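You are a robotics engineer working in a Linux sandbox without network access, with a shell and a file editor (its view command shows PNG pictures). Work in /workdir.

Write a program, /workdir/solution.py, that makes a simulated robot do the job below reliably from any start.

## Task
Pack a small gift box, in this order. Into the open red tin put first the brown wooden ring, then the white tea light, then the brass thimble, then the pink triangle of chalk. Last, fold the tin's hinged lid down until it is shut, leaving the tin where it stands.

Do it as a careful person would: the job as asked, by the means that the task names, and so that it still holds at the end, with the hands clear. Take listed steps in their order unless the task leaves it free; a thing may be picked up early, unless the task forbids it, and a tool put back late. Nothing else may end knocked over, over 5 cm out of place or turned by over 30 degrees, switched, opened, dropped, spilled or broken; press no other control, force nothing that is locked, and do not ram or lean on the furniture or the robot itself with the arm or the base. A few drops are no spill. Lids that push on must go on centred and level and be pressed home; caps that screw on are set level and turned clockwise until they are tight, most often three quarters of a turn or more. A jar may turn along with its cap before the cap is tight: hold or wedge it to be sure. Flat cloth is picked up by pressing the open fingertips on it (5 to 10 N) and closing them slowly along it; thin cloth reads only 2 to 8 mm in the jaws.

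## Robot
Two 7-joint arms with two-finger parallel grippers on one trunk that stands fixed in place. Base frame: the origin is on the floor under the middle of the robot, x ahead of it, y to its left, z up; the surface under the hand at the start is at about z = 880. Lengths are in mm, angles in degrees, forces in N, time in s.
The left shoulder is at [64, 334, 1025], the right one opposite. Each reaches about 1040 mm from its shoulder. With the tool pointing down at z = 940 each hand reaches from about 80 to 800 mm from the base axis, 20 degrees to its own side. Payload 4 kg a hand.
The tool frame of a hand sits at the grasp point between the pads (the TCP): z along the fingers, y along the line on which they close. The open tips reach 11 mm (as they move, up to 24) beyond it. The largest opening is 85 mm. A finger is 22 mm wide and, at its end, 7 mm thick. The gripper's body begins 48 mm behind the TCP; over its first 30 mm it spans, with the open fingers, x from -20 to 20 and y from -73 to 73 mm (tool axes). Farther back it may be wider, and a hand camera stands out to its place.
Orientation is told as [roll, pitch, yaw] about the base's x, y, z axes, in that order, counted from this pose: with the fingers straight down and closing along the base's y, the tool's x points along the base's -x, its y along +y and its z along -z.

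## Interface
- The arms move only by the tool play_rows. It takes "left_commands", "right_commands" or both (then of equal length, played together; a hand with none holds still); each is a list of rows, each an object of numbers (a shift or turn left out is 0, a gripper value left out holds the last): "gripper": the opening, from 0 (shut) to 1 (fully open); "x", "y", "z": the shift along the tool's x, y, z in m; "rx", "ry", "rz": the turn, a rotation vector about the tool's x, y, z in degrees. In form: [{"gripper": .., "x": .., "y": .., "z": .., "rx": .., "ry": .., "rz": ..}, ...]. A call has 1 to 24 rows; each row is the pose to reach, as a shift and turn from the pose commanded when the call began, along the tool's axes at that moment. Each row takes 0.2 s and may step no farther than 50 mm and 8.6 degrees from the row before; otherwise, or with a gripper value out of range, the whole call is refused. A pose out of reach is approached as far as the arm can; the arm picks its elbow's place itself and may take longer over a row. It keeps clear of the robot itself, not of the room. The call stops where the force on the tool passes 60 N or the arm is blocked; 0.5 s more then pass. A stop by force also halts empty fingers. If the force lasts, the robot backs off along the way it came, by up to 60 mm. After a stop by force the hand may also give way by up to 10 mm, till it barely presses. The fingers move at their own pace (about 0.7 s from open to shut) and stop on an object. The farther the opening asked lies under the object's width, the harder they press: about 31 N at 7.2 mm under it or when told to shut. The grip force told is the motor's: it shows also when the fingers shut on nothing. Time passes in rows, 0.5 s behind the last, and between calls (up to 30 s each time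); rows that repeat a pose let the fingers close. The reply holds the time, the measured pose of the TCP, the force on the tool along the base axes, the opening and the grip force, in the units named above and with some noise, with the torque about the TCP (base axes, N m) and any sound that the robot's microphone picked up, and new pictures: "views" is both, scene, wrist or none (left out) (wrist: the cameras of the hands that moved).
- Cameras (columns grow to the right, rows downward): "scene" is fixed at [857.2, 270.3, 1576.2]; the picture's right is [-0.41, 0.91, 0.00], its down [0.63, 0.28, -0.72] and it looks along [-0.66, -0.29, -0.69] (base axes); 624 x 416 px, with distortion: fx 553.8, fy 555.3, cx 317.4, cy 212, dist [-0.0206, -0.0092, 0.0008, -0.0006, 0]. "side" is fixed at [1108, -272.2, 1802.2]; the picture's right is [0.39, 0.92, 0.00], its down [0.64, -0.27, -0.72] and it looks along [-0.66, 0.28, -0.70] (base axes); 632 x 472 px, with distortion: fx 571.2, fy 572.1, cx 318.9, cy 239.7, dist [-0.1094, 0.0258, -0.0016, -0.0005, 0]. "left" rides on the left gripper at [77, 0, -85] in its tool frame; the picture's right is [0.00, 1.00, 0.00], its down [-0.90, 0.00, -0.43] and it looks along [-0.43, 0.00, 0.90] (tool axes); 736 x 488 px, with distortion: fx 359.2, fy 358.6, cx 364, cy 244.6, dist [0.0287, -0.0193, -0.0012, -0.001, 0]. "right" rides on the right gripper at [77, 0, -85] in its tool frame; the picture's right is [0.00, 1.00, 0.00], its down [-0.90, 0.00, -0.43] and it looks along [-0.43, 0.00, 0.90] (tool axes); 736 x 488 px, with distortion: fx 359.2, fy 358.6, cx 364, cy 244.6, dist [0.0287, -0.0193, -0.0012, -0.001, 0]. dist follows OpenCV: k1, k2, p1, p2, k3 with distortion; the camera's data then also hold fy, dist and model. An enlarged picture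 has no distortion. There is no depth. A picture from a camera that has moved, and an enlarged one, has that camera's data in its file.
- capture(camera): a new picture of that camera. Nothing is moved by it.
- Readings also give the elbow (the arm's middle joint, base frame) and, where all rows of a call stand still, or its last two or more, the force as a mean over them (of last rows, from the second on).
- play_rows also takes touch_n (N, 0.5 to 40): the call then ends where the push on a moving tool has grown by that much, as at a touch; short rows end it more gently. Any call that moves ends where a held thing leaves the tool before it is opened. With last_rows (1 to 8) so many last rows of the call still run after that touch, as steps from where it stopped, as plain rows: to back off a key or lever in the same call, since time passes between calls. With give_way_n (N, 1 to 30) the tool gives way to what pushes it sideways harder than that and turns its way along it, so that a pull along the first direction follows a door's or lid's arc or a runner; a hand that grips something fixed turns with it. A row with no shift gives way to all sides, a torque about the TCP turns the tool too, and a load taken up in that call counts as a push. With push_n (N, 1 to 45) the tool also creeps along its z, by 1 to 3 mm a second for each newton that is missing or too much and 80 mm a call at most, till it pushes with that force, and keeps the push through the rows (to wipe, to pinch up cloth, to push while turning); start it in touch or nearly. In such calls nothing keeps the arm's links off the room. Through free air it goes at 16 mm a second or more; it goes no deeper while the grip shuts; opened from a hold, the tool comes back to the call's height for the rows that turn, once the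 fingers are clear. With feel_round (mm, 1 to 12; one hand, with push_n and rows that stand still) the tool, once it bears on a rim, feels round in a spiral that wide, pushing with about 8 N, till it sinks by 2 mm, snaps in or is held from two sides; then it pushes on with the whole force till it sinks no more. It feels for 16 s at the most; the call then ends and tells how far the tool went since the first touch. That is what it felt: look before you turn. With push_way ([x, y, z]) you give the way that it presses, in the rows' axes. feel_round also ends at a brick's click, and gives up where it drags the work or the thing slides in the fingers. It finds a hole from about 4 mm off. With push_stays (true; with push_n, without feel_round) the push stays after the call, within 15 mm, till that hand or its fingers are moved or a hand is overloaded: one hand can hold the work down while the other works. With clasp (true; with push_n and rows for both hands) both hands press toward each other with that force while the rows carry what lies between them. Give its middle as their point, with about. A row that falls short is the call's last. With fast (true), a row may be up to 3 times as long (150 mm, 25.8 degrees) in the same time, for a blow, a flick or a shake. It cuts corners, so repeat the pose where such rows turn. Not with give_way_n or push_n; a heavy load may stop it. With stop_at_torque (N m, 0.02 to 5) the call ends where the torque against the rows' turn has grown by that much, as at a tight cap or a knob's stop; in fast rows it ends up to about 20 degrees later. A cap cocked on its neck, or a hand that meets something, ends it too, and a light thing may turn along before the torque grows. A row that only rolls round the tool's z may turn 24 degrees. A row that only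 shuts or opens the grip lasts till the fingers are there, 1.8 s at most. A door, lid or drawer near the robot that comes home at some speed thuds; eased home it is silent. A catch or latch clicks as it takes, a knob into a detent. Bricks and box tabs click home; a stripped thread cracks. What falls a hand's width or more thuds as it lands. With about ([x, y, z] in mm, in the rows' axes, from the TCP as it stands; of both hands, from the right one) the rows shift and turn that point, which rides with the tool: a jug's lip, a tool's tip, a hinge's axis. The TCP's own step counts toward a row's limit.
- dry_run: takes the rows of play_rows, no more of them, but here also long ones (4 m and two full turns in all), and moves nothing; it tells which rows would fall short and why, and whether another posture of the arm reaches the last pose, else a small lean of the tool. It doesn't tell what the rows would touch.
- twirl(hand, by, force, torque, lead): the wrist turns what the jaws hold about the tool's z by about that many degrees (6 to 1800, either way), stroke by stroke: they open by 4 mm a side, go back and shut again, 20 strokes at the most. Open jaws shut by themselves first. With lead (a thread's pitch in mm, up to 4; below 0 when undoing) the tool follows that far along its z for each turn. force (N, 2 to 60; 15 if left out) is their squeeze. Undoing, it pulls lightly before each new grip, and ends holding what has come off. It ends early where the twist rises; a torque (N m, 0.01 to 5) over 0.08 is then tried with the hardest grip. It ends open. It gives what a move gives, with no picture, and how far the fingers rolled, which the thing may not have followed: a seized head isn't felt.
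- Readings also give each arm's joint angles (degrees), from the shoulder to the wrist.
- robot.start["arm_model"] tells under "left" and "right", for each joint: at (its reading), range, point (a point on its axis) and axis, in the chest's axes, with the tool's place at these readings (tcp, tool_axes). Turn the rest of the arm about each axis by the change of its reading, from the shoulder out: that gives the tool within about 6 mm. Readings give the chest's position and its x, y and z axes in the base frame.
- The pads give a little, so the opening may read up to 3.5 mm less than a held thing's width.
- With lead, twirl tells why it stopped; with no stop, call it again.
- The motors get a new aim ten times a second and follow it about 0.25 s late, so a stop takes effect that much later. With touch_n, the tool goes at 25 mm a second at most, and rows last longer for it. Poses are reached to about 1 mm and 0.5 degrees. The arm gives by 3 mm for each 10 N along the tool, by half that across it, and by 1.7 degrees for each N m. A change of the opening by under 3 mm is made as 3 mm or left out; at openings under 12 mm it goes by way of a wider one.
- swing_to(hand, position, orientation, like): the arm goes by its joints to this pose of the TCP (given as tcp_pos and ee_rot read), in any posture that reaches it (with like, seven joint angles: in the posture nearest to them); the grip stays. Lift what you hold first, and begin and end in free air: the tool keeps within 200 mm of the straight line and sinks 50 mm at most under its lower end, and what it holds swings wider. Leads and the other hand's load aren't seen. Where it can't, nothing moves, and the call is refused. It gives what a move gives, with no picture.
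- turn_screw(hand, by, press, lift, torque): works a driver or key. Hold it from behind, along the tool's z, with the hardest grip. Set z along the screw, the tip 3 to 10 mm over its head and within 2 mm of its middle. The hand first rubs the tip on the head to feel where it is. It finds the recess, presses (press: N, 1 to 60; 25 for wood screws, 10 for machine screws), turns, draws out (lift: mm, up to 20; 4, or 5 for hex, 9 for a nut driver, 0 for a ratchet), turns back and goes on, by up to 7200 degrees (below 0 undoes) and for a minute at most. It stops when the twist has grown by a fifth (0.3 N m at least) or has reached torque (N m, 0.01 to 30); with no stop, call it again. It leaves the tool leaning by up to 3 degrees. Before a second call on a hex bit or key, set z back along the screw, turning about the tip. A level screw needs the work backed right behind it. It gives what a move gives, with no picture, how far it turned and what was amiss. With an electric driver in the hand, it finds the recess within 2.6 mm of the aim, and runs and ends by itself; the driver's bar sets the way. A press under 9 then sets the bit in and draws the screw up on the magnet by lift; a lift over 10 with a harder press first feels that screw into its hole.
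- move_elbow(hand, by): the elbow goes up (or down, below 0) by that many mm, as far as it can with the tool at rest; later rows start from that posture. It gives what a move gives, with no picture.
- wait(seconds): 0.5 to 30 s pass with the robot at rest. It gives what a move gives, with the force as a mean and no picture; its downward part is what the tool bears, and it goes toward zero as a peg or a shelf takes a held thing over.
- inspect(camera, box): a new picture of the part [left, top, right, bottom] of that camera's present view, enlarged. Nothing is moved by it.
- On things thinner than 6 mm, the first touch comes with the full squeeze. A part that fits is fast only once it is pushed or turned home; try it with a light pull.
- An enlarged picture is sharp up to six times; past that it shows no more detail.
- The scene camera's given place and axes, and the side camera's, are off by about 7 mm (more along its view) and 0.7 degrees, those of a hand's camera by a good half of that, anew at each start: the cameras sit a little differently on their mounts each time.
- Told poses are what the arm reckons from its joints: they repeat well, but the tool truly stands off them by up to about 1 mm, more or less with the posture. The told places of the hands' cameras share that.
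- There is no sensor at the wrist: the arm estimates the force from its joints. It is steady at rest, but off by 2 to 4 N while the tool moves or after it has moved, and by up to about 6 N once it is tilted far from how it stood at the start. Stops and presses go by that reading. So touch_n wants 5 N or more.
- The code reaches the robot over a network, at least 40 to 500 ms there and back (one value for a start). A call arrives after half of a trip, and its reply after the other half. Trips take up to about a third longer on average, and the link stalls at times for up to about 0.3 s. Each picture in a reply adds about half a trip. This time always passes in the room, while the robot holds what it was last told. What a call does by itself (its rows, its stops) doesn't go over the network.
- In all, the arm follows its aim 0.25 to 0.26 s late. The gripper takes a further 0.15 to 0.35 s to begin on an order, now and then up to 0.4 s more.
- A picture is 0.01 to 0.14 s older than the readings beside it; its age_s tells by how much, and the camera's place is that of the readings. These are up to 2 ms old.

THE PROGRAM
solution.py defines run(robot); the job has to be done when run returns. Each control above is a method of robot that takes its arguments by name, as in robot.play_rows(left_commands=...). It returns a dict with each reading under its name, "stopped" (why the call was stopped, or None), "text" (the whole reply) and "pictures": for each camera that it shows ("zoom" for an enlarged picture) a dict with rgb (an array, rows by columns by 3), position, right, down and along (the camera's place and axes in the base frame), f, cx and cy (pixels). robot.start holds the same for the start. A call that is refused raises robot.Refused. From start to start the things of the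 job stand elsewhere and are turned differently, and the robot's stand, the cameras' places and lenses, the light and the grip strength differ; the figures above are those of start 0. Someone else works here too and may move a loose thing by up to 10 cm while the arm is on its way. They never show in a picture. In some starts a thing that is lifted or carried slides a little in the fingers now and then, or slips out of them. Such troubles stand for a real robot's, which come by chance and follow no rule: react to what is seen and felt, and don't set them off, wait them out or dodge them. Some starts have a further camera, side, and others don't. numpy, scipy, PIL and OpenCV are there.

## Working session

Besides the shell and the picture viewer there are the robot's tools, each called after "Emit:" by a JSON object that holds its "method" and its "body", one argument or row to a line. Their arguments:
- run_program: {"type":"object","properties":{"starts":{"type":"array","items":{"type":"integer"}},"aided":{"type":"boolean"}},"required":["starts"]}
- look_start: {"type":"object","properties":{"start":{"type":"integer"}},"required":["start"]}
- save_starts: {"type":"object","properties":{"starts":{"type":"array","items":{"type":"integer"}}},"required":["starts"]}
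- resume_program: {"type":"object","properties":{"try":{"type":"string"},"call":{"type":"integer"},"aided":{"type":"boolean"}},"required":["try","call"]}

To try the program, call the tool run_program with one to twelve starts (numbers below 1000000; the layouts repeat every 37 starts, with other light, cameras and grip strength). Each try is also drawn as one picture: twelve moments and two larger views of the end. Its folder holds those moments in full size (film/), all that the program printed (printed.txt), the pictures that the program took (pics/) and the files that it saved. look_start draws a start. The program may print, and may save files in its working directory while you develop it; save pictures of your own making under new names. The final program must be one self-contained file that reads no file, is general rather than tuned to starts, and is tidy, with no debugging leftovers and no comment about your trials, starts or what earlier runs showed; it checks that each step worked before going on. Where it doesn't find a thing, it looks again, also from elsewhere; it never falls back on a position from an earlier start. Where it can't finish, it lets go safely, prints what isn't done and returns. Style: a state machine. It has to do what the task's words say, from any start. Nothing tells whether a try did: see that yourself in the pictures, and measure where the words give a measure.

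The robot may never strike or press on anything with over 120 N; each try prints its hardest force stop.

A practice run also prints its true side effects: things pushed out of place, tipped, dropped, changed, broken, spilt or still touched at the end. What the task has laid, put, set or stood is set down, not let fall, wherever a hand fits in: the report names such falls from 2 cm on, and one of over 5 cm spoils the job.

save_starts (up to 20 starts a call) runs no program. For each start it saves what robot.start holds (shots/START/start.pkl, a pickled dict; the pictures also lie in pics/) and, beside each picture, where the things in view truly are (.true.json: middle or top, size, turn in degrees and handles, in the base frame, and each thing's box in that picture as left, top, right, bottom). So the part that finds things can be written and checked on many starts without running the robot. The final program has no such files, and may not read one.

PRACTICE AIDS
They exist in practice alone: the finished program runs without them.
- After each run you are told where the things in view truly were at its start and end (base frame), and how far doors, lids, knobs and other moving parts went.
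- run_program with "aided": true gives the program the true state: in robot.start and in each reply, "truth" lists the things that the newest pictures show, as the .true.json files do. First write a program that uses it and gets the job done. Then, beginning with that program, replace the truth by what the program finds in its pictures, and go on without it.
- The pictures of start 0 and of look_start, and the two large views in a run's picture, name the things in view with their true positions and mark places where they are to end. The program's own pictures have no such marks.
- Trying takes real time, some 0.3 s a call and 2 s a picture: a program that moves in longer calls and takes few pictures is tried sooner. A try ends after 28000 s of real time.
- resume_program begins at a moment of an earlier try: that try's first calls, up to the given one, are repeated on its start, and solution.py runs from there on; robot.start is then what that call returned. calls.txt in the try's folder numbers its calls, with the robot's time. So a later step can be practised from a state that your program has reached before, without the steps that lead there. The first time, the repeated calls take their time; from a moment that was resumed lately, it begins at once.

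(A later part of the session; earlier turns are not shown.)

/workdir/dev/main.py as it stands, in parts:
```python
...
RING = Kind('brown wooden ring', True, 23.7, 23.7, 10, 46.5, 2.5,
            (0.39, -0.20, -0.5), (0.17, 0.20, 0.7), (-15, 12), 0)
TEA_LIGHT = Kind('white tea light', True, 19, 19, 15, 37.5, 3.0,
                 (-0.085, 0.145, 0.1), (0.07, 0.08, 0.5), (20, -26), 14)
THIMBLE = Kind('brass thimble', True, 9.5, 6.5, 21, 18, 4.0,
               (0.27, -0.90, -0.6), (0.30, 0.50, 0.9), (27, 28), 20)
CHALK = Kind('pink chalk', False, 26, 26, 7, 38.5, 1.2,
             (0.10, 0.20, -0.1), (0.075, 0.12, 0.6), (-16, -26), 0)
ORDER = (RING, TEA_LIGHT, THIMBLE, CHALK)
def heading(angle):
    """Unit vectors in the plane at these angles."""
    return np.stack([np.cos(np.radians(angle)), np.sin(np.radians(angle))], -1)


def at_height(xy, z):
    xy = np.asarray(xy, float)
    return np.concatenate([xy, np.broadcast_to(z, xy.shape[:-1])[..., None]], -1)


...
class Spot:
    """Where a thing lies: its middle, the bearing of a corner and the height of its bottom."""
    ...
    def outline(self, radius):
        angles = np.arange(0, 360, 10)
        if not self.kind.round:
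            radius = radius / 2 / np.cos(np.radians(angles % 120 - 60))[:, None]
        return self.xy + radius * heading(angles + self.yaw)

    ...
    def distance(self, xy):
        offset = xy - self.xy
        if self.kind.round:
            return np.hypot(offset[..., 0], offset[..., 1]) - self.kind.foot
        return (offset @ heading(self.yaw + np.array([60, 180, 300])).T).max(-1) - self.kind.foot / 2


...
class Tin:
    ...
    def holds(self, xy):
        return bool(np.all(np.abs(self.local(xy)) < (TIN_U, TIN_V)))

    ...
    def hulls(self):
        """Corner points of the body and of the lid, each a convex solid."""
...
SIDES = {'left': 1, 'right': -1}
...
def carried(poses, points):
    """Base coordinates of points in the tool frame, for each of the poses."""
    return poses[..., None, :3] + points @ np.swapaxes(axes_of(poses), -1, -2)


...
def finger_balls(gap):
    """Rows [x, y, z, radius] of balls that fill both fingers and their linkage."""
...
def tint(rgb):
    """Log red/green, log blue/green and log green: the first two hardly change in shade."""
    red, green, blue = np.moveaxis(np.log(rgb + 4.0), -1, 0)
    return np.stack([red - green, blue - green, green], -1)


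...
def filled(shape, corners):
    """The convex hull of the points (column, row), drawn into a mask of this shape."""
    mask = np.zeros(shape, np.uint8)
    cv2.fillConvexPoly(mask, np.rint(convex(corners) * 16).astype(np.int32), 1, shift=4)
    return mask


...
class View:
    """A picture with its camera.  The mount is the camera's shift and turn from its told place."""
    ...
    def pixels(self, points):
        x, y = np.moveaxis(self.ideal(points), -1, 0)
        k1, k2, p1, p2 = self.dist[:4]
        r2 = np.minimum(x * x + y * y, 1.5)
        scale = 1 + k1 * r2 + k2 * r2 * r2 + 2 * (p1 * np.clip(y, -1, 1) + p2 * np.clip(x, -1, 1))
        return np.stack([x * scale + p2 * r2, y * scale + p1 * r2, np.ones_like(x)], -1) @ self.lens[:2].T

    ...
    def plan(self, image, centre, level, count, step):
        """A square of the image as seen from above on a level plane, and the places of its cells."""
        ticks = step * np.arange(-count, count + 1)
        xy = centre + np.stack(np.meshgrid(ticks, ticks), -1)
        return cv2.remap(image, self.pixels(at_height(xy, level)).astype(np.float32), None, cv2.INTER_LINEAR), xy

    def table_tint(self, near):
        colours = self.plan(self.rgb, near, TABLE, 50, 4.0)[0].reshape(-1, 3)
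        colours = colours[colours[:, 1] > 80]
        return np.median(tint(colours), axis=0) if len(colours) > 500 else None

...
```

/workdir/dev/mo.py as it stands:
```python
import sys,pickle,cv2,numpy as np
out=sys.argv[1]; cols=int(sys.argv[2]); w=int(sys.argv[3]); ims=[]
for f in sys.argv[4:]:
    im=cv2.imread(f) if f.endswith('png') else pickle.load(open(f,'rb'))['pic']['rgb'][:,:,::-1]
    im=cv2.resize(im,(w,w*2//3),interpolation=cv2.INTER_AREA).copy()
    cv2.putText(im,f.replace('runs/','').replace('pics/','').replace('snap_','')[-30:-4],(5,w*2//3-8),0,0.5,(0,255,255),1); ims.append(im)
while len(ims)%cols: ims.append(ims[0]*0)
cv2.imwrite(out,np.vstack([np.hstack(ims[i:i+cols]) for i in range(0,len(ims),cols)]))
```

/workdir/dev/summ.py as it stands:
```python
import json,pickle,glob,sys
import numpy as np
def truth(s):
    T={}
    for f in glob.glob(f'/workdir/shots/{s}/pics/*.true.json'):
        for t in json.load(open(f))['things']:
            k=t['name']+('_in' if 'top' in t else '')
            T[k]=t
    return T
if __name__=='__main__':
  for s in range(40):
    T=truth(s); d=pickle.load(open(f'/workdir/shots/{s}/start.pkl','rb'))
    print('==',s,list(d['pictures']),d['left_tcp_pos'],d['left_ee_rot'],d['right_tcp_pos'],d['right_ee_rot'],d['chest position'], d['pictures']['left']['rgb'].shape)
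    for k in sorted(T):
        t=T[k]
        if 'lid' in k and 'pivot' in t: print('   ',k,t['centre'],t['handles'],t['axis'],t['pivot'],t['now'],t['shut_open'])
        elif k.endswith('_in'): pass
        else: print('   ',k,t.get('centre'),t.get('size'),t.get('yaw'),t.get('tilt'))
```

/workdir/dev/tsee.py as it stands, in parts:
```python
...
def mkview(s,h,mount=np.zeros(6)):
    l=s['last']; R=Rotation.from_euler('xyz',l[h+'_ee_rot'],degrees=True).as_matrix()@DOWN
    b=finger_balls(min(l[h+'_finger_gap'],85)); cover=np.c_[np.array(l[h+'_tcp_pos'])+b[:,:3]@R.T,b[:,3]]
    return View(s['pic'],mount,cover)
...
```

```bash
cd /workdir && for s in 0 1 3 14; do echo == $s; grep -E "fit|^ *[0-9.]+ [A-Z]" runs/009_start$s/log.txt | grep -E "fit|SET_DOWN|FOLD|RECOVER" | cut -c1-100 | tr '\n' ';' | sed 's/  */ /g'; echo; done; sed -n '/FOLD_LID/,$p' runs/009_start3/log.txt | cut -c1-230; grep -n -B12 -A3 RECOVER runs/009_start3/log.txt | cut -c1-200
```

```text
== 0
 46.6 fit [500.4 0. 0. 117. ] 0.82; 46.6 SET_DOWN 0 tin [500.2 0.6 -0. 92. ]; 61.5 fit [499.9 0.6 0. 92.2] 0.83; 83.6 fit [500.1 0.6 -0. 92. ] 0.77; 107.2 fit [500.3 1.4 0. 96. ] 0.77; 107.2 SET_DOWN 1 tin [500.1 0.6 -0. 92. ]; 123.8 fit [500.2 0.8 0. 92.2] 0.66; 146.4 fit [500.5 0.3 -0.2 90.7] 0.72; 146.4 SET_DOWN 2 tin [500.2 0.8 0. 92.2]; 163.2 fit [500.2 0.5 -0. 92.1] 0.84; 186.3 fit [500.7 -0.2 -0. 112.1] 0.54; 186.3 SET_DOWN 3 tin [500.2 0.5 -0. 92.1]; 201.6 fit [499.9 0.5 -0. 92.1] 0.82; 201.6 FOLD_LID 4 tin [499.9 0.5 -0. 92.1]; 228.6 fit [501.3 0.4 0.2 1.2] 0.88; 228.6 fit [501.3 0.4 0.2 1.2] 0.88; 228.6 fit [501.3 0.2 0.7 75. ] 0.61; 228.6 fit [501.2 0.2 0.5 89.7] 0.61;
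== 1
 45.3 fit [451.4 -49.5 0.2 91. ] 0.94; 45.3 SET_DOWN 0 tin [450.7 -48.9 0.1 91.8]; 61.1 fit [450.7 -48.2 0.3 92.2] 0.85; 82.5 fit [450.9 -46.6 -0.2 91.4] 0.72; 119.5 fit [450.3 -46.7 -0.2 92.2] 0.9; 119.5 SET_DOWN 1 tin [450.9 -46.6 -0.2 91.4]; 140.1 fit [450.8 -46.3 0. 92.1] 0.68; 166.2 fit [452.5 -47.2 -0.5 88.8] 0.62; 166.2 SET_DOWN 2 tin [450.8 -46.3 0. 92.1]; 181.3 fit [450.9 -46.1 0. 92.3] 0.82; 200.6 fit [451.6 -47.8 -0. 92.2] 0.63; 200.6 SET_DOWN 3 tin [450.9 -46.1 0. 92.3]; 214.1 fit [450.8 -45.5 -0.2 92.1] 0.83; 214.1 FOLD_LID 4 tin [450.8 -45.5 -0.2 92.1]; 242.6 fit [452. -46.2 -0.1 1.1] 0.88; 242.6 fit [451.8 -46.4 -0.2 33.1] 0.44; 242.6 fit [452. -46.3 0.1 75. ] 0.59; 242.6 fit [451.9 -46.3 0. 89.8] 0.59;
== 3
 35.1 fit [ 550.4 -101.6 -0.4 92.6] 0.67; 35.1 SET_DOWN 0 tin [ 549.5 -100.8 -0.2 92.3]; 52.2 fit [ 549.7 -100.6 -0.1 92.5] 0.87; 75.0 fit [550.1 -99. -0.6 91.5] 0.75; 104.1 fit [550.8 -97.9 -0.5 116.5] 0.57; 104.1 SET_DOWN 1 tin [550.1 -99. -0.6 91.5]; 120.4 fit [550. -99. -0.4 92.5] 0.84; 152.6 fit [551.7 -99.1 -1. 87.7] 0.53; 152.6 SET_DOWN 2 tin [550. -99. -0.4 92.5]; 169.2 fit [ 549.6 -100.4 -0.8 92.5] 0.67; 179.3 RECOVER 3 tin [ 549.6 -100.4 -0.8 92.5]; 196.5 fit [ 550.8 -101.8 -1.2 93.4] 0.55; 196.5 SET_DOWN 3 tin [ 549.6 -100.4 -0.8 92.5]; 211.3 fit [549.9 -99.9 -0.8 92.7] 0.62; 211.3 FOLD_LID 4 tin [549.9 -99.9 -0.8 92.7]; 239.9 fit [ 550.9 -100.5 -0.7 1.5] 0.92; 239.9 fit [ 550.9 -100.5 -0.7 1.5] 0.92; 239.9 fit [ 551. -100.6 -0.4 75. ] 0.64; 239.9 fit [ 550.9 -100.7 -0.5 89.7] 0.64;
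== 14
 46.0 fit [451.7 0.6 0.4 82.5] 0.97; 46.0 SET_DOWN 0 tin [450.6 0.9 0.3 92.2]; 60.2 fit [451. 1.5 0.5 92.2] 0.87; 80.8 fit [451.2 1.2 0.1 91.5] 0.73; 105.8 fit [451.1 1.7 0.2 96.1] 0.6; 105.8 SET_DOWN 1 tin [451.2 1.2 0.1 91.5]; 119.8 fit [450.9 1.6 0.4 92.2] 0.71; 142.5 fit [453.3 0.6 0. 87.7] 0.65; 142.5 SET_DOWN 2 tin [450.9 1.6 0.4 92.2]; 158.9 fit [450.9 1.6 0.4 92.3] 0.69; 193.5 fit [451.9 1.3 0.3 92.6] 0.6; 193.5 SET_DOWN 3 tin [450.9 1.6 0.4 92.3]; 208.4 fit [451. 1.6 0.4 92.3] 0.7; 208.4 FOLD_LID 4 tin [451. 1.6 0.4 92.3]; 232.7 fit [452.2 1. 0.7 0.9] 0.88; 232.7 fit [452.2 1. 0.7 0.9] 0.88; 232.7 fit [452.2 0.8 1. 75. ] 0.6; 232.7 fit [452.1 0.8 0.8 89.8] 0.59;
 211.3 FOLD_LID 4 tin [549.9 -99.9  -0.8  92.7]
 213.6    l 1  [527.6, -41.6, 1012.1] [0.1, 9.8, 105.1] F [-2.1, 0.8, 0.4] gap 0.0 16.5 j [ 23  38 -24  63   9  74  31]  
 218.9    l 22  [627.5, -96.5, 1058.7] [-10.6, -17.8, 2.4] F [-2.6, 1.5, 1.8] gap 0.0 16.7 j [ 26  47 -37  43  34  77 128]  
 220.7    l 5 {'touch_n': 6.0} [626.8, -96.3, 1048.4] [-10.5, -17.7, 2.4] F [-3.7, -0.8, 1.2] gap 0.0 16.5 j [ 26  47 -37  45  34  75 128]  
 225.9    l 22 {'touch_n': 8.0} [548.4, -95.5, 1027.6] [-10.5, -17.8, 2.4] F [0.6, 0.4, 1.5] gap 0.0 16.9 j [ 25  38 -38  66  34  65 117]  
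 229.4    l 14 {'touch_n': 8.0} [525.6, -95.3, 978.3] [-10.6, -17.8, 2.4] F [-3.3, -0.4, 0.0] gap 0.0 16.5 j [ 25  38 -36  76  36  56 111]  
 229.4 PRESS_LID 4 tin [549.9 -99.9  -0.8   6. ]
 231.6    l 22 {'touch_n': 8.0} [525.7, -95.5, 975.5] [-10.8, -18.0, 2.4] F [-1.8, -0.6, 2.7] gap 0.0 16.2 j [ 25  38 -36  77  36  55 111] stopped in row 7 (left hand): the force on the tool changed by as much as was asked; the co
 235.0    l 20 {'touch_n': 18.0} [525.0, -95.2, 972.5] [-10.3, -17.9, 2.2] F [-3.6, 0.7, 2.9] gap 0.0 16.6 j [ 25  38 -36  77  36  56 111] stopped in row 13 (left hand): the force on the tool changed by as much as was asked; the c
 236.6    l 4  [525.9, -96.0, 1007.7] [-10.5, -17.4, 2.3] F [-1.1, 0.9, -0.6] gap 0.0 16.9 j [ 25  37 -38  72  34  61 114]  
 236.6 CHECK_LID 4 tin [549.9 -99.9  -0.8   6. ]
 238.5    l 1  [525.3, -95.3, 1007.2] [-10.5, -17.4, 2.3] F [-1.1, -0.8, 0.0] gap 85.2 0.2 j [ 25  37 -38  72  34  61 114]  
 239.9    l 3  [461.9, -96.9, 1056.3] [-0.1, -20.0, 0.1] F [-0.8, -0.4, -0.4] gap 85.2 0.0 j [ 37  34 -34  68  37  77 108]  
 239.9    pic 29 left
 239.9      fit [ 550.9 -100.5   -0.7    1.5] 0.92
 239.9      fit [ 550.9 -100.5   -0.7    1.5] 0.92
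 239.9      fit [ 551.  -100.6   -0.4   75. ] 0.64
 239.9      fit [ 550.9 -100.7   -0.5   89.7] 0.64
 239.9 RETREAT 4 tin [ 550.9 -100.5   -0.7    1.5]
 241.5    l 1  [461.9, -97.2, 1056.6] [-0.1, -20.0, 0.1] F [-1.4, -0.3, -0.1] gap 85.2 0.1 j [ 37  34 -34  67  37  77 108]  
 246.3    l 19  [228.0, 448.9, 1209.6] [-0.2, 0.1, 60.0] F [0.1, -0.6, 0.8] gap 85.2 0.0 j [-13 -14  15  88   4 106 148]  
169- 169.2      see brass thimble near None [0.05] ([580.0, -73.0, 894.0], 0)
170- 169.2      see pink chalk near None [0.0] ([356.0, 84.0, 883.0], 0)
171- 169.2 CHOOSE 3 tin [ 549.6 -100.4   -0.8   92.5]
172- 169.2 APPROACH 3 tin [ 549.6 -100.4   -0.8   92.5]
173- 171.1    l 1  [528.6, -39.6, 1012.5] [0.2, 10.3, 105.0] F [-0.4, -0.1, 1.3] gap 54.8 0.0 j [ 26  37 -16  63   4  73  35]  
174- 175.1    l 16  [366.3, 81.0, 944.4] [0.1, -0.3, 39.9] F [-1.2, -0.9, 1.9] gap 54.8 0.0 j [ 14  22 -34 104  14  59  87]  
175- 175.1    pic 24 left
176- 175.1      see pink chalk near None [0.48] ([356.0, 84.0, 883.0], 0)
177- 175.1      see pink chalk near None [0.48] ([356.0, 84.0, 883.0], 0)
178- 175.1 GRASP 3 tin [ 549.6 -100.4   -0.8   92.5]
179- 176.5    l 1  [367.0, 79.4, 944.4] [0.3, -0.2, 40.0] F [0.6, -2.0, -0.8] gap 54.8 0.0 j [ 14  22 -34 103  14  59  86]  
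180- 179.3    l 8 {'touch_n': 6.0} [366.9, 80.1, 911.2] [-0.1, 0.4, 40.0] F [-2.5, 1.3, 2.3] gap 54.8 0.0 j [ 15  25 -33 107  16  53  85] stopped in row 8 (left hand): the force on the tool changed by
181: 179.3 RECOVER 3 tin [ 549.6 -100.4   -0.8   92.5]
182- 180.2    l 1  [367.0, 80.1, 918.1] [-0.1, 0.4, 40.1] F [-1.9, 2.0, -1.4] gap 54.8 0.1 j [ 14  24 -33 106  15  54  86]  
183- 180.2 CHOOSE 3 tin [ 549.6 -100.4   -0.8   92.5]
184- 180.2 APPROACH 3 tin [ 549.6 -100.4   -0.8   92.5]
```

```bash
cd /workdir && python dev/mo.py dev/m1.png 4 480 $(for s in 0 1 3 14; do ls runs/009_start$s/s*check_packed* | tail -1; ls runs/009_start$s/s*grasp* | tail -1; ls runs/009_start$s/s*carry* | tail -1; ls runs/009_start$s/s*check_lid*|tail -1; done)
```

```text
(no output)
```

View /workdir/dev/m1.png

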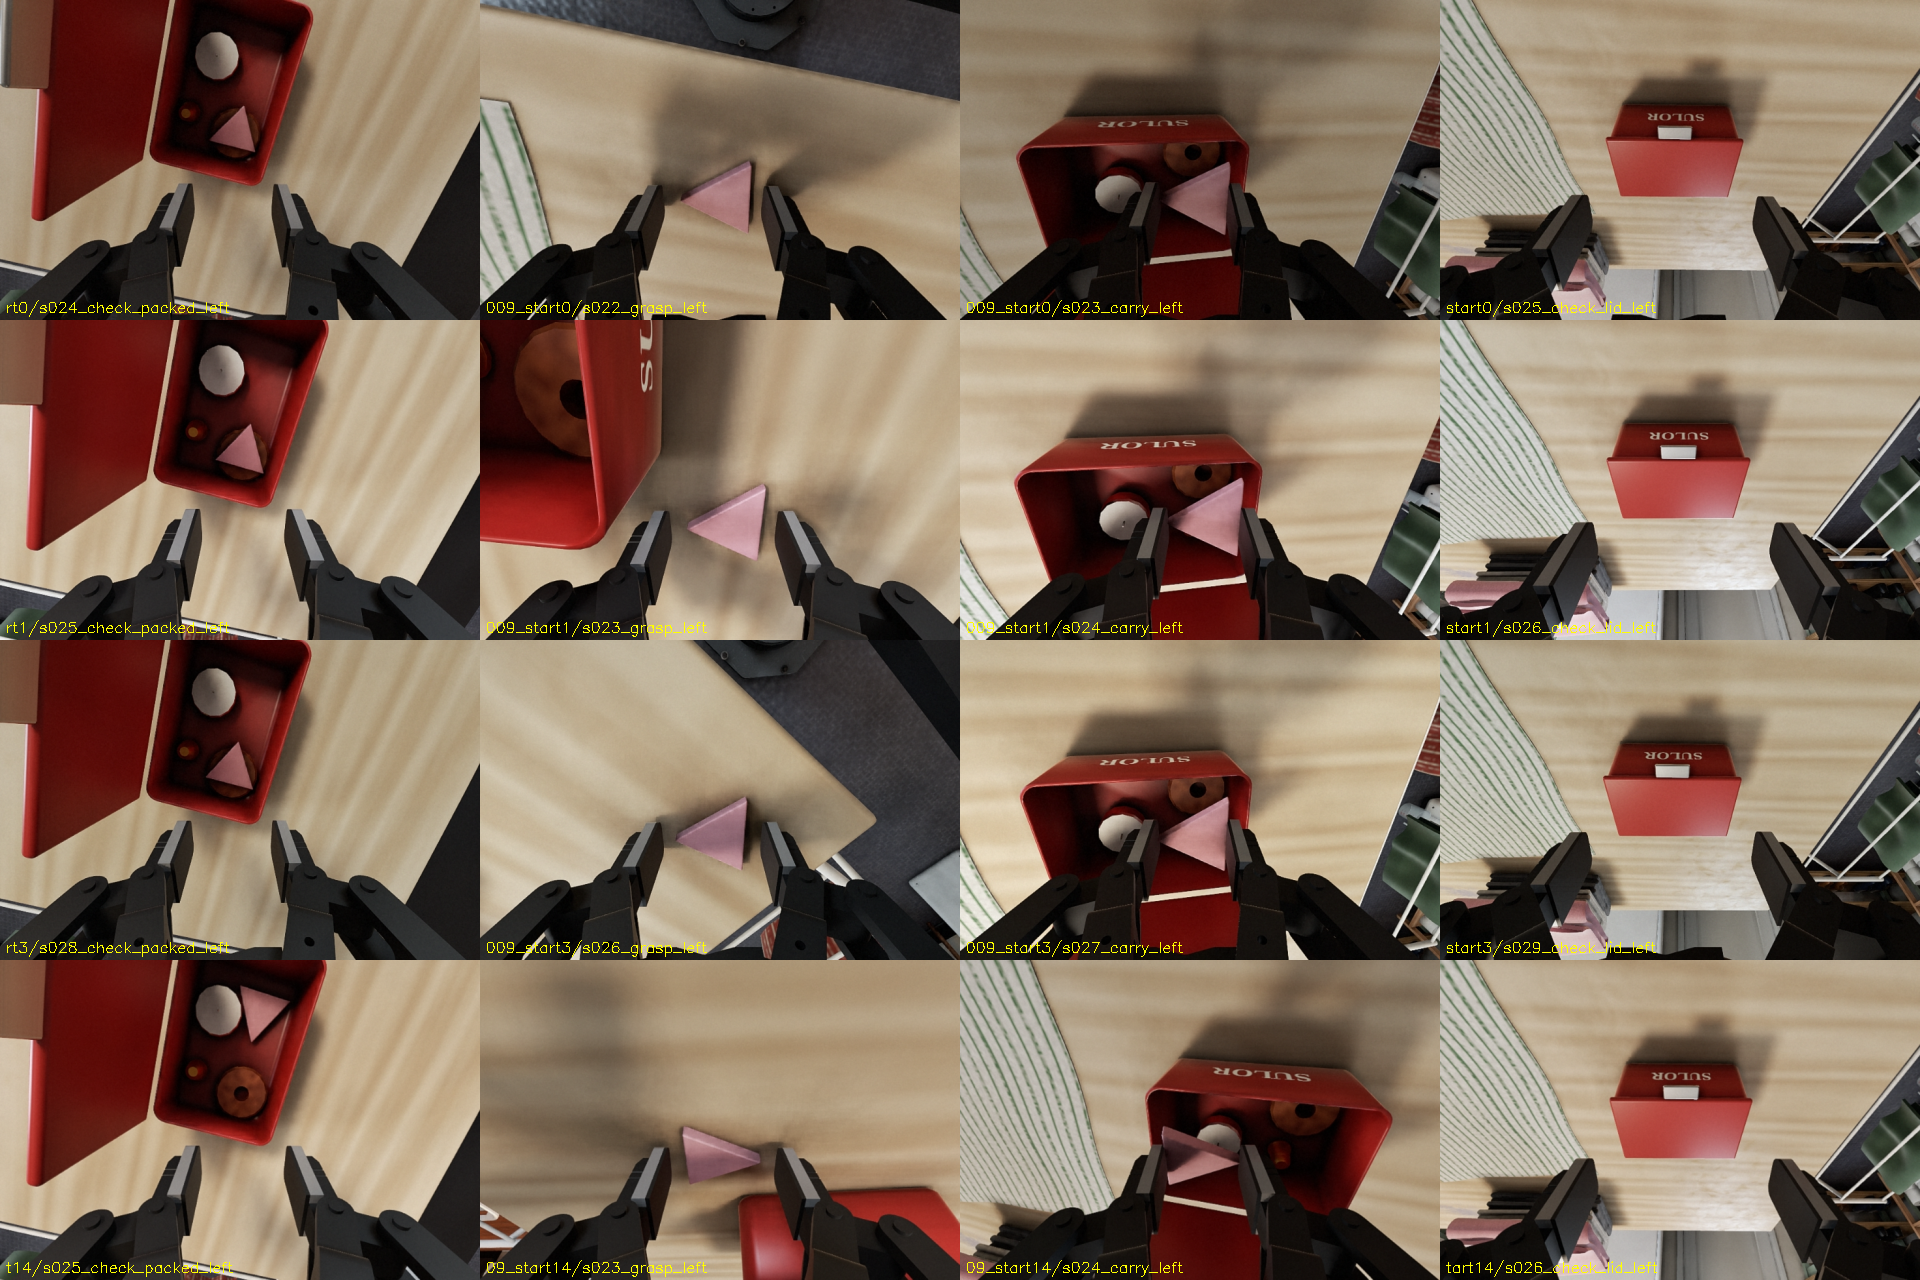

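```bash
cd /workdir && for s in 0 1 3 14; do sed -n '/PRESS_LID/,/CHECK_LID/p' runs/009_start$s/log.txt | sed 's/j \[.*\] stopped in row/ row/; s/(left hand).*asked//' | cut -c1-250; done; grep -h heard runs/009_start*/log.txt | grep -o "\['heard.*" | sort | uniq -c; grep -h "gap" runs/009_start*/log.txt | awk '{for(i=1;i<=NF;i++) if($i=="gap" && $(i+2)>8 && $(i+1)>3) print int($(i+1)), int($(i+2)/3)*3}' | sort -n | uniq -c | tr '\n' ';'
cd dev; cat > crops.py <<'E'
import sys,pickle,glob; sys.path.insert(0,'/workdir/dev')
from main import *
NAMES={RING:'cedar ring',TEA_LIGHT:'tea light',THIMBLE:'thimble',CHALK:'tailors chalk'}
def load(f):
    s=pickle.load(open(f,'rb'))
    if s['cam'] in SIDES:
        b=np.vstack([finger_balls(s['gap']),np.c_[s['load'],np.full(len(s['load']),7)]]); cover=np.c_[carried(s['pose'],b[:,:3]),b[:,3]]
        v=View(s['pic'],np.zeros(6) if s['mount'] is None else s['mount'],cover)
    else: v=View(s['pic'])
    return s,v
def tspot(s,kind):
    t=[x for x in s['truth'] or [] if x['name']==NAMES[kind]]
    if not t: return None
    t=t[0]; yaw=t['yaw']+90
    return Spot(kind,np.array(t['centre'][:2],float)-(0 if kind.round else 6.7*heading(yaw)),yaw,t['foot_top_z'][0])
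if __name__=='__main__':
    np.set_printoptions(precision=2,suppress=True,linewidth=200)
    ims=[]
    for kind in ORDER:
        A=[]
        for f in sorted(glob.glob('/workdir/runs/009_*/s*check_packed*.pkl')):
            s,v=load(f); sp=tspot(s,kind); tin=Tin(**s['tin'])
            if sp is None or not tin.holds(sp.xy): continue
            im,xy=v.plan(v.rgb,sp.xy,sp.top,60,0.5); d=sp.distance(xy)
            m=(d<(-4 if kind is not THIMBLE else -5))&((d>-14)|(kind is not RING))
            A.append(np.r_[np.median(tint(im)[m],0)-s['tint'],np.median(tint(im)[(d>2)&(d<6)],0)-s['tint'],np.median(im[m],0)])
            if kind is THIMBLE: print('   side',np.median(tint(im)[(d>-3)&(d<-1)],0)-s['tint']); ims.append(cv2.resize(np.clip(im*2.5,0,255).astype(np.uint8)[20:-20,20:-20],(240,240)))
        print(kind.name); print(np.array(A)[:8])
    cv2.imwrite('m1.png',np.hstack(ims)[:,:,::-1])
E
python crops.py
```

```text
 220.8 PRESS_LID 4 tin [499.9   0.5  -0.    6. ]
 223.6    l 22 {'touch_n': 8.0} [482.0, 1.1, 970.5] [0.1, -5.9, -0.1] F [0.8, 0.3, -0.7] gap 0.0 21.0  row 10 ; the commanded pose now lies on the row's line, as far along as the tool got ['heard: click']
 225.2    l 4  [482.1, 0.7, 1007.9] [0.0, -5.9, -0.1] F [0.0, 1.0, -1.8] gap 0.0 23.4 j [ 36  30  -7  75   8  72 136]  
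 225.2 CHECK_LID 4 tin [499.9   0.5  -0.    6. ]
 232.5 PRESS_LID 4 tin [450.8 -45.5  -0.2   6. ]
 234.8    l 22 {'touch_n': 8.0} [434.5, -44.8, 972.7] [0.4, 0.1, -0.3] F [0.5, 0.5, 2.3] gap 0.0 27.3  row 8 ; the commanded pose now lies on the row's line, as far along as the tool got 
 237.7    l 19 {'touch_n': 18.0} [434.4, -44.2, 969.8] [-0.1, 0.1, -0.3] F [0.3, 0.2, 1.1] gap 0.0 28.1  row 11 ; the commanded pose now lies on the row's line, as far along as the tool got ['heard: click']
 239.1    l 4  [435.0, -45.6, 1006.2] [0.3, 0.3, -0.3] F [0.7, -0.2, -1.6] gap 0.0 30.5 j [ 34  34 -20  69  11  79 127]  
 239.1 CHECK_LID 4 tin [450.8 -45.5  -0.2   6. ]
 229.4 PRESS_LID 4 tin [549.9 -99.9  -0.8   6. ]
 231.6    l 22 {'touch_n': 8.0} [525.7, -95.5, 975.5] [-10.8, -18.0, 2.4] F [-1.8, -0.6, 2.7] gap 0.0 16.2  row 7 ; the commanded pose now lies on the row's line, as far along as the tool got 
 235.0    l 20 {'touch_n': 18.0} [525.0, -95.2, 972.5] [-10.3, -17.9, 2.2] F [-3.6, 0.7, 2.9] gap 0.0 16.6  row 13 ; the commanded pose now lies on the row's line, as far along as the tool got ['heard: click']
 236.6    l 4  [525.9, -96.0, 1007.7] [-10.5, -17.4, 2.3] F [-1.1, 0.9, -0.6] gap 0.0 16.9 j [ 25  37 -38  72  34  61 114]  
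 236.6 CHECK_LID 4 tin [549.9 -99.9  -0.8   6. ]
 225.5 PRESS_LID 4 tin [451.    1.6   0.4   6. ]
 228.2    l 22 {'touch_n': 8.0} [434.7, 1.1, 969.9] [0.2, -0.3, 0.5] F [-0.4, 2.2, 0.7] gap 0.0 13.1  row 10 ; the commanded pose now lies on the row's line, as far along as the tool got ['heard: click']
 229.6    l 4  [435.4, 2.3, 1005.8] [0.1, -0.3, 0.5] F [0.2, -0.6, -1.1] gap 0.0 18.6 j [ 23  31 -31  77  16  76 125]  
 229.6 CHECK_LID 4 tin [451.    1.6   0.4   6. ]
      4 ['heard: click']
      6 15 18;     12 16 18;      1 17 18;      5 17 21;      9 36 18;      5 36 21;      7 37 18;      6 37 21;      8 38 21;      9 38 24;      8 40 21;     11 47 21;      5 47 30;      6 47 36;brown wooden ring
[[  0.67  -0.31  -1.34   1.19   0.06  -2.96  87.96  38.39  21.77]
 [  0.75  -0.36  -1.6    1.18   0.06  -3.03  74.42  28.89  14.54]
 [  0.73  -0.35  -1.49   1.16   0.07  -2.9   81.2   32.41  16.85]
 [  0.48   0.16  -0.99   1.15   0.08  -2.98 102.9   56.09  57.48]
 [  0.65  -0.27  -1.17   1.17   0.06  -2.8  113.63  52.95  34.07]
 [  0.74  -0.34  -1.45   1.19   0.05  -2.83  92.83  38.98  22.11]
 [  0.74  -0.35  -1.49   1.15   0.05  -2.88  89.7   37.27  21.11]
 [  0.47   0.16  -0.92   1.17   0.06  -2.92 121.72  69.02  72.54]]
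white tea light
[[  0.05   0.07  -0.64   0.85   0.12  -3.13  96.03  81.22  72.89]
 [  0.05   0.07  -0.55   0.85   0.12  -3.   105.59  89.98  81.08]
 [  0.05   0.07  -0.63   0.84   0.11  -3.1   96.98  82.28  74.22]
 [  0.05   0.08  -0.51   0.95   0.1   -2.96 120.68 105.68  98.9 ]
 [  0.05   0.08  -0.54   0.9    0.1   -2.95 117.83 102.91  96.43]
 [  0.05   0.08  -0.54   0.9    0.09  -2.97 118.07 102.95  96.26]
 [  0.05   0.08  -0.61   0.97   0.09  -3.    98.88  84.56  76.67]
 [  0.05   0.08  -0.66   0.92   0.09  -3.01  94.64  80.8   73.76]]
   side [ 1.49  0.04 -3.32]
   side [ 1.31  0.08 -3.37]
   side [ 1.67 -0.03 -3.36]
   side [ 1.61  0.01 -3.33]
   side [ 1.65  0.07 -3.32]
   side [ 1.71 -0.03 -3.21]
   side [ 1.23  0.08 -3.45]
   side [ 1.18  0.05 -3.36]
brass thimble
[[ 0.56 -0.91 -1.36  1.08  0.11 -3.19 78.31 37.77  9.12]
 [ 0.58 -0.88 -1.43  1.    0.1  -3.22 72.96 34.64  8.36]
 [ 0.5  -0.84 -1.17  1.2   0.08 -3.19 97.5  52.73 15.45]
 [ 0.52 -0.81 -1.18  1.16  0.1  -3.16 96.79 51.99 15.16]
 [ 0.46 -0.85 -1.16  1.12  0.12 -3.17 85.9  47.11 12.41]
 [ 0.48 -0.86 -1.09  1.16  0.11 -3.05 94.63 51.09 13.91]
 [ 0.56 -0.82 -1.31  1.16  0.09 -3.22 86.71 43.4  11.39]
 [ 0.59 -0.84 -1.38  1.13  0.11 -3.33 80.26 39.91  9.52]]
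pink chalk
[[  0.4    0.17  -0.65   0.93  -0.09  -2.46 135.94  80.46  79.74]
 [  0.4    0.18  -0.59   1.05  -0.1   -2.44 159.56  97.05  99.95]
 [  0.3    0.14  -0.29   0.82   0.08  -2.73 179.29 117.95 114.24]
 [  0.42   0.16  -0.69   0.99  -0.09  -2.61 140.35  83.9   83.57]]
```

View /workdir/dev/m1.png

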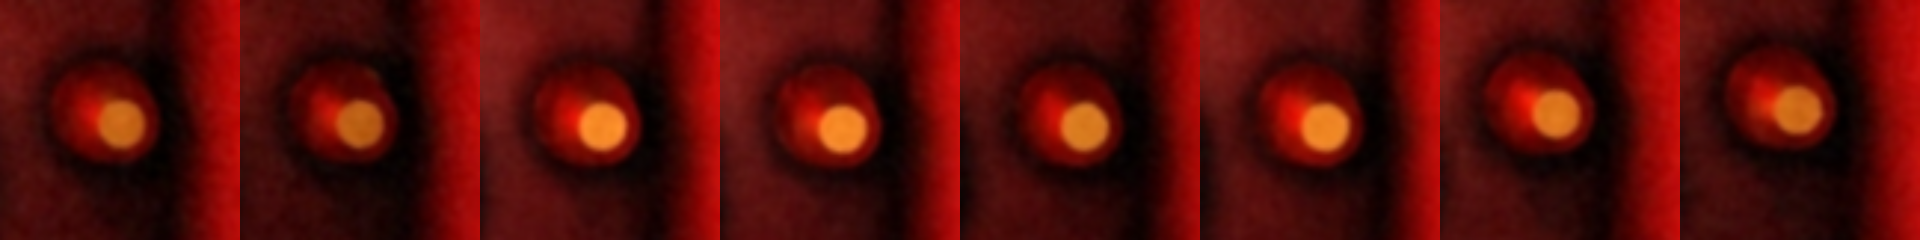

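```bash
cd /workdir/dev && cat > data.py <<'E'
from crops import *
from tsee import mkview
from summ import truth
import os
def old():
    M=pickle.load(open('/workdir/dev/mounts.pkl','rb'))
    for d in sorted(glob.glob('/workdir/runs/007_*')):
        c=truth(int(d.split('start')[1]))['red hinged tin']['centre']; tin=Tin(c[0],c[1],0,92)
        for h in SIDES:
            tt=None
            for f in sorted(glob.glob(f'{d}/snap*{h}_*.pkl')):
                s=pickle.load(open(f,'rb')); v=mkview(s,h,M[d,h])
                if tt is None: tt=v.table_tint(tin.xy)
                s['state']=f.split('_')[-1][:-4]; s['load']=[]; s['npacked']=0
                yield f,s,v,tin,tt
def new(pat):
    for f in sorted(glob.glob(f'/workdir/runs/{pat}/s0*.pkl')):
        s,v=load(f)
        if s['tin'] is None or s['cam'] not in SIDES or s['mount'] is None or s['tint'] is None: continue
        yield f,s,v,Tin(**s['tin']),s['tint']
def fixed(n=40):
    for st in range(n):
        d=pickle.load(open(f'/workdir/shots/{st}/start.pkl','rb')); T=truth(st); c=T['red hinged tin']['centre']; tin=Tin(c[0],c[1],0,92)
        for cam in ('scene','side'):
            if cam in d['pictures']:
                import json
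                v=View(d['pictures'][cam]); tr=json.load(open(glob.glob(f'/workdir/shots/{st}/pics/*{cam}.true.json')[0]))['things']
                yield f'shots/{st}/{cam}',{'truth':tr,'state':cam,'load':[],'npacked':0},v,tin,v.table_tint(tin.xy)
def visible(v,sp,tin):
    p=v.pixels(sp.hull()); h,w=v.hidden.shape
    if p.min()<0 or p[:,0].max()>w or p[:,1].max()>h or ((sp.hull()-v.eye)@v.axes[:,2]).min()<20: return 0
    m=filled((h,w),p); occ=v.hidden.copy()
    if not tin.holds(sp.xy):
        for hull in tin.hulls():
            if np.linalg.norm(hull.mean(0)[:2]-v.eye[:2])<np.linalg.norm(sp.xy-v.eye[:2])+30: occ|=filled((h,w),v.pixels(hull))
    return 1-(m&occ).sum()/max(m.sum(),1)
E
cat > t4.py <<'E'
from data import *
import itertools
np.set_printoptions(precision=2,suppress=True,linewidth=200)
P={};ims={k:[] for k in ORDER}
for f,s,v,tin,tt in itertools.chain(old(),new('009_*')):
    if len(s['load']): continue
    for k in ORDER:
        sp=tspot(s,k)
        if sp is None or tin.holds(sp.xy) or visible(v,sp,tin)<0.97: continue
        sh=v.hidden.shape; whole=filled(sh,v.pixels(sp.hull())); face=whole if k is THIMBLE else filled(sh,v.pixels(at_height(sp.outline(k.head*.8),sp.top)))
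        if k is RING: face&=1-filled(sh,v.pixels(at_height(sp.outline(9),sp.top)))
        if k is THIMBLE: face=cv2.erode(face,np.ones((5,5)))
        dt=cv2.distanceTransform(1-whole,2,3); sc=v.f/np.linalg.norm(at_height(sp.xy,880)-v.eye); band=(dt>2.5*sc)&(dt<7*sc)&(v.hidden==0)
        t=tint(v.rgb)-tt; rng=np.random.default_rng(0)
        if face.sum()<10 or band.sum()<10: continue
        key=(k.name,'close' if s['state'] in('grasp','near','approach') and sc>1.6 else 'far')
        P.setdefault(key,[]).append(np.c_[rng.choice(t[face>0],100),rng.choice(t[band],100)])
for key in sorted(P):
    A=np.vstack(P[key]); print(key,len(P[key]))
    q=np.percentile(A,[2,10,50,90,98],axis=0).T
    for i in range(3): print('   in',q[i],'  band',q[i+3])
pickle.dump(P,open('pix.pkl','wb'))
W=np.full((600,1800,3),255,np.uint8)
for j,(ix,iy,sx,sy,oy) in enumerate(((0,1,400,250,200),(2,1,150,250,200),(2,0,150,400,400))):
  for key in P:
    A=np.vstack(P[key]); col={'b':(0,100,255) if 'ring' in key[0] else (0,180,180),'w':(255,0,0),'p':(255,0,255)}[key[0][0]]
    for B,c in ((A[:,3:],(90,90,90)),(A[:,:3],col)):
        x=(j*600+(200 if j==0 else 480)+B[:,ix]*sx).astype(int).clip(0,1799); y=(oy-B[:,iy]*sy).astype(int).clip(0,599); W[y,x]=c
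  cv2.line(W,(j*600,oy),(j*600+599,oy),(0,0,0)); x0=j*600+(200 if j==0 else 480); cv2.line(W,(x0,0),(x0,599),(0,0,0))
cv2.imwrite('m1.png',W)
E
python t4.py
```

```text
('brass thimble', 'close') 30
   in [-0.06  0.03  0.28  0.39  0.47]   band [-0.03 -0.02  0.02  0.06  0.08]
   in [-1.26 -1.11 -0.85 -0.24 -0.04]   band [-0.09 -0.07 -0.02  0.03  0.08]
   in [-1.69 -1.19 -0.84  0.    0.28]   band [-0.89 -0.56 -0.11  0.07  0.13]
('brass thimble', 'far') 120
   in [-0.01  0.1   0.3   0.42  0.6 ]   band [-0.02 -0.    0.03  0.1   0.18]
   in [-1.26 -1.11 -0.81 -0.39 -0.13]   band [-0.13 -0.09 -0.04  0.    0.03]
   in [-1.59 -1.1  -0.73 -0.18  0.14]   band [-1.38 -0.69 -0.13  0.01  0.09]
('brown wooden ring', 'close') 24
   in [0.01 0.27 0.38 0.47 0.54]   band [-0.02 -0.    0.04  0.09  0.15]
   in [-0.32 -0.23 -0.16 -0.11 -0.02]   band [-0.13 -0.09 -0.04  0.01  0.04]
   in [-1.01 -0.75 -0.52 -0.34 -0.14]   band [-1.12 -0.65 -0.13  0.01  0.13]
('brown wooden ring', 'far') 90
   in [0.22 0.29 0.4  0.49 0.53]   band [-0.02  0.    0.04  0.09  0.12]
   in [-0.3  -0.28 -0.21 -0.13 -0.09]   band [-0.12 -0.09 -0.04  0.    0.03]
   in [-0.83 -0.69 -0.51 -0.34 -0.24]   band [-1.16 -0.44 -0.13  0.01  0.09]
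('pink chalk', 'close') 15
   in [0.1  0.11 0.13 0.23 0.31]   band [-0.01  0.    0.05  0.12  0.16]
   in [0.17 0.18 0.19 0.25 0.27]   band [-0.14 -0.1  -0.05 -0.    0.02]
   in [-0.65 -0.42 -0.12 -0.04 -0.02]   band [-1.09 -0.65 -0.18 -0.02  0.03]
('pink chalk', 'far') 88
   in [0.05 0.08 0.1  0.12 0.15]   band [-0.02 -0.    0.04  0.09  0.14]
   in [0.15 0.17 0.18 0.2  0.22]   band [-0.11 -0.09 -0.04  0.01  0.06]
   in [-0.21 -0.12 -0.01  0.06  0.12]   band [-0.76 -0.39 -0.13  0.02  0.09]
('white tea light', 'close') 23
   in [-0.1  -0.09 -0.08 -0.07 -0.05]   band [-0.04 -0.01  0.03  0.11  0.17]
   in [0.1  0.12 0.13 0.15 0.16]   band [-0.13 -0.1  -0.03  0.03  0.09]
   in [-0.28 -0.06  0.11  0.21  0.26]   band [-1.19 -0.89 -0.18  0.03  0.1 ]
('white tea light', 'far') 88
   in [-0.12 -0.09 -0.08 -0.07 -0.07]   band [-0.02 -0.    0.04  0.08  0.11]
   in [0.12 0.12 0.13 0.14 0.16]   band [-0.11 -0.09 -0.05  0.    0.05]
   in [0.07 0.1  0.19 0.27 0.34]   band [-1.07 -0.59 -0.17 -0.01  0.07]
```

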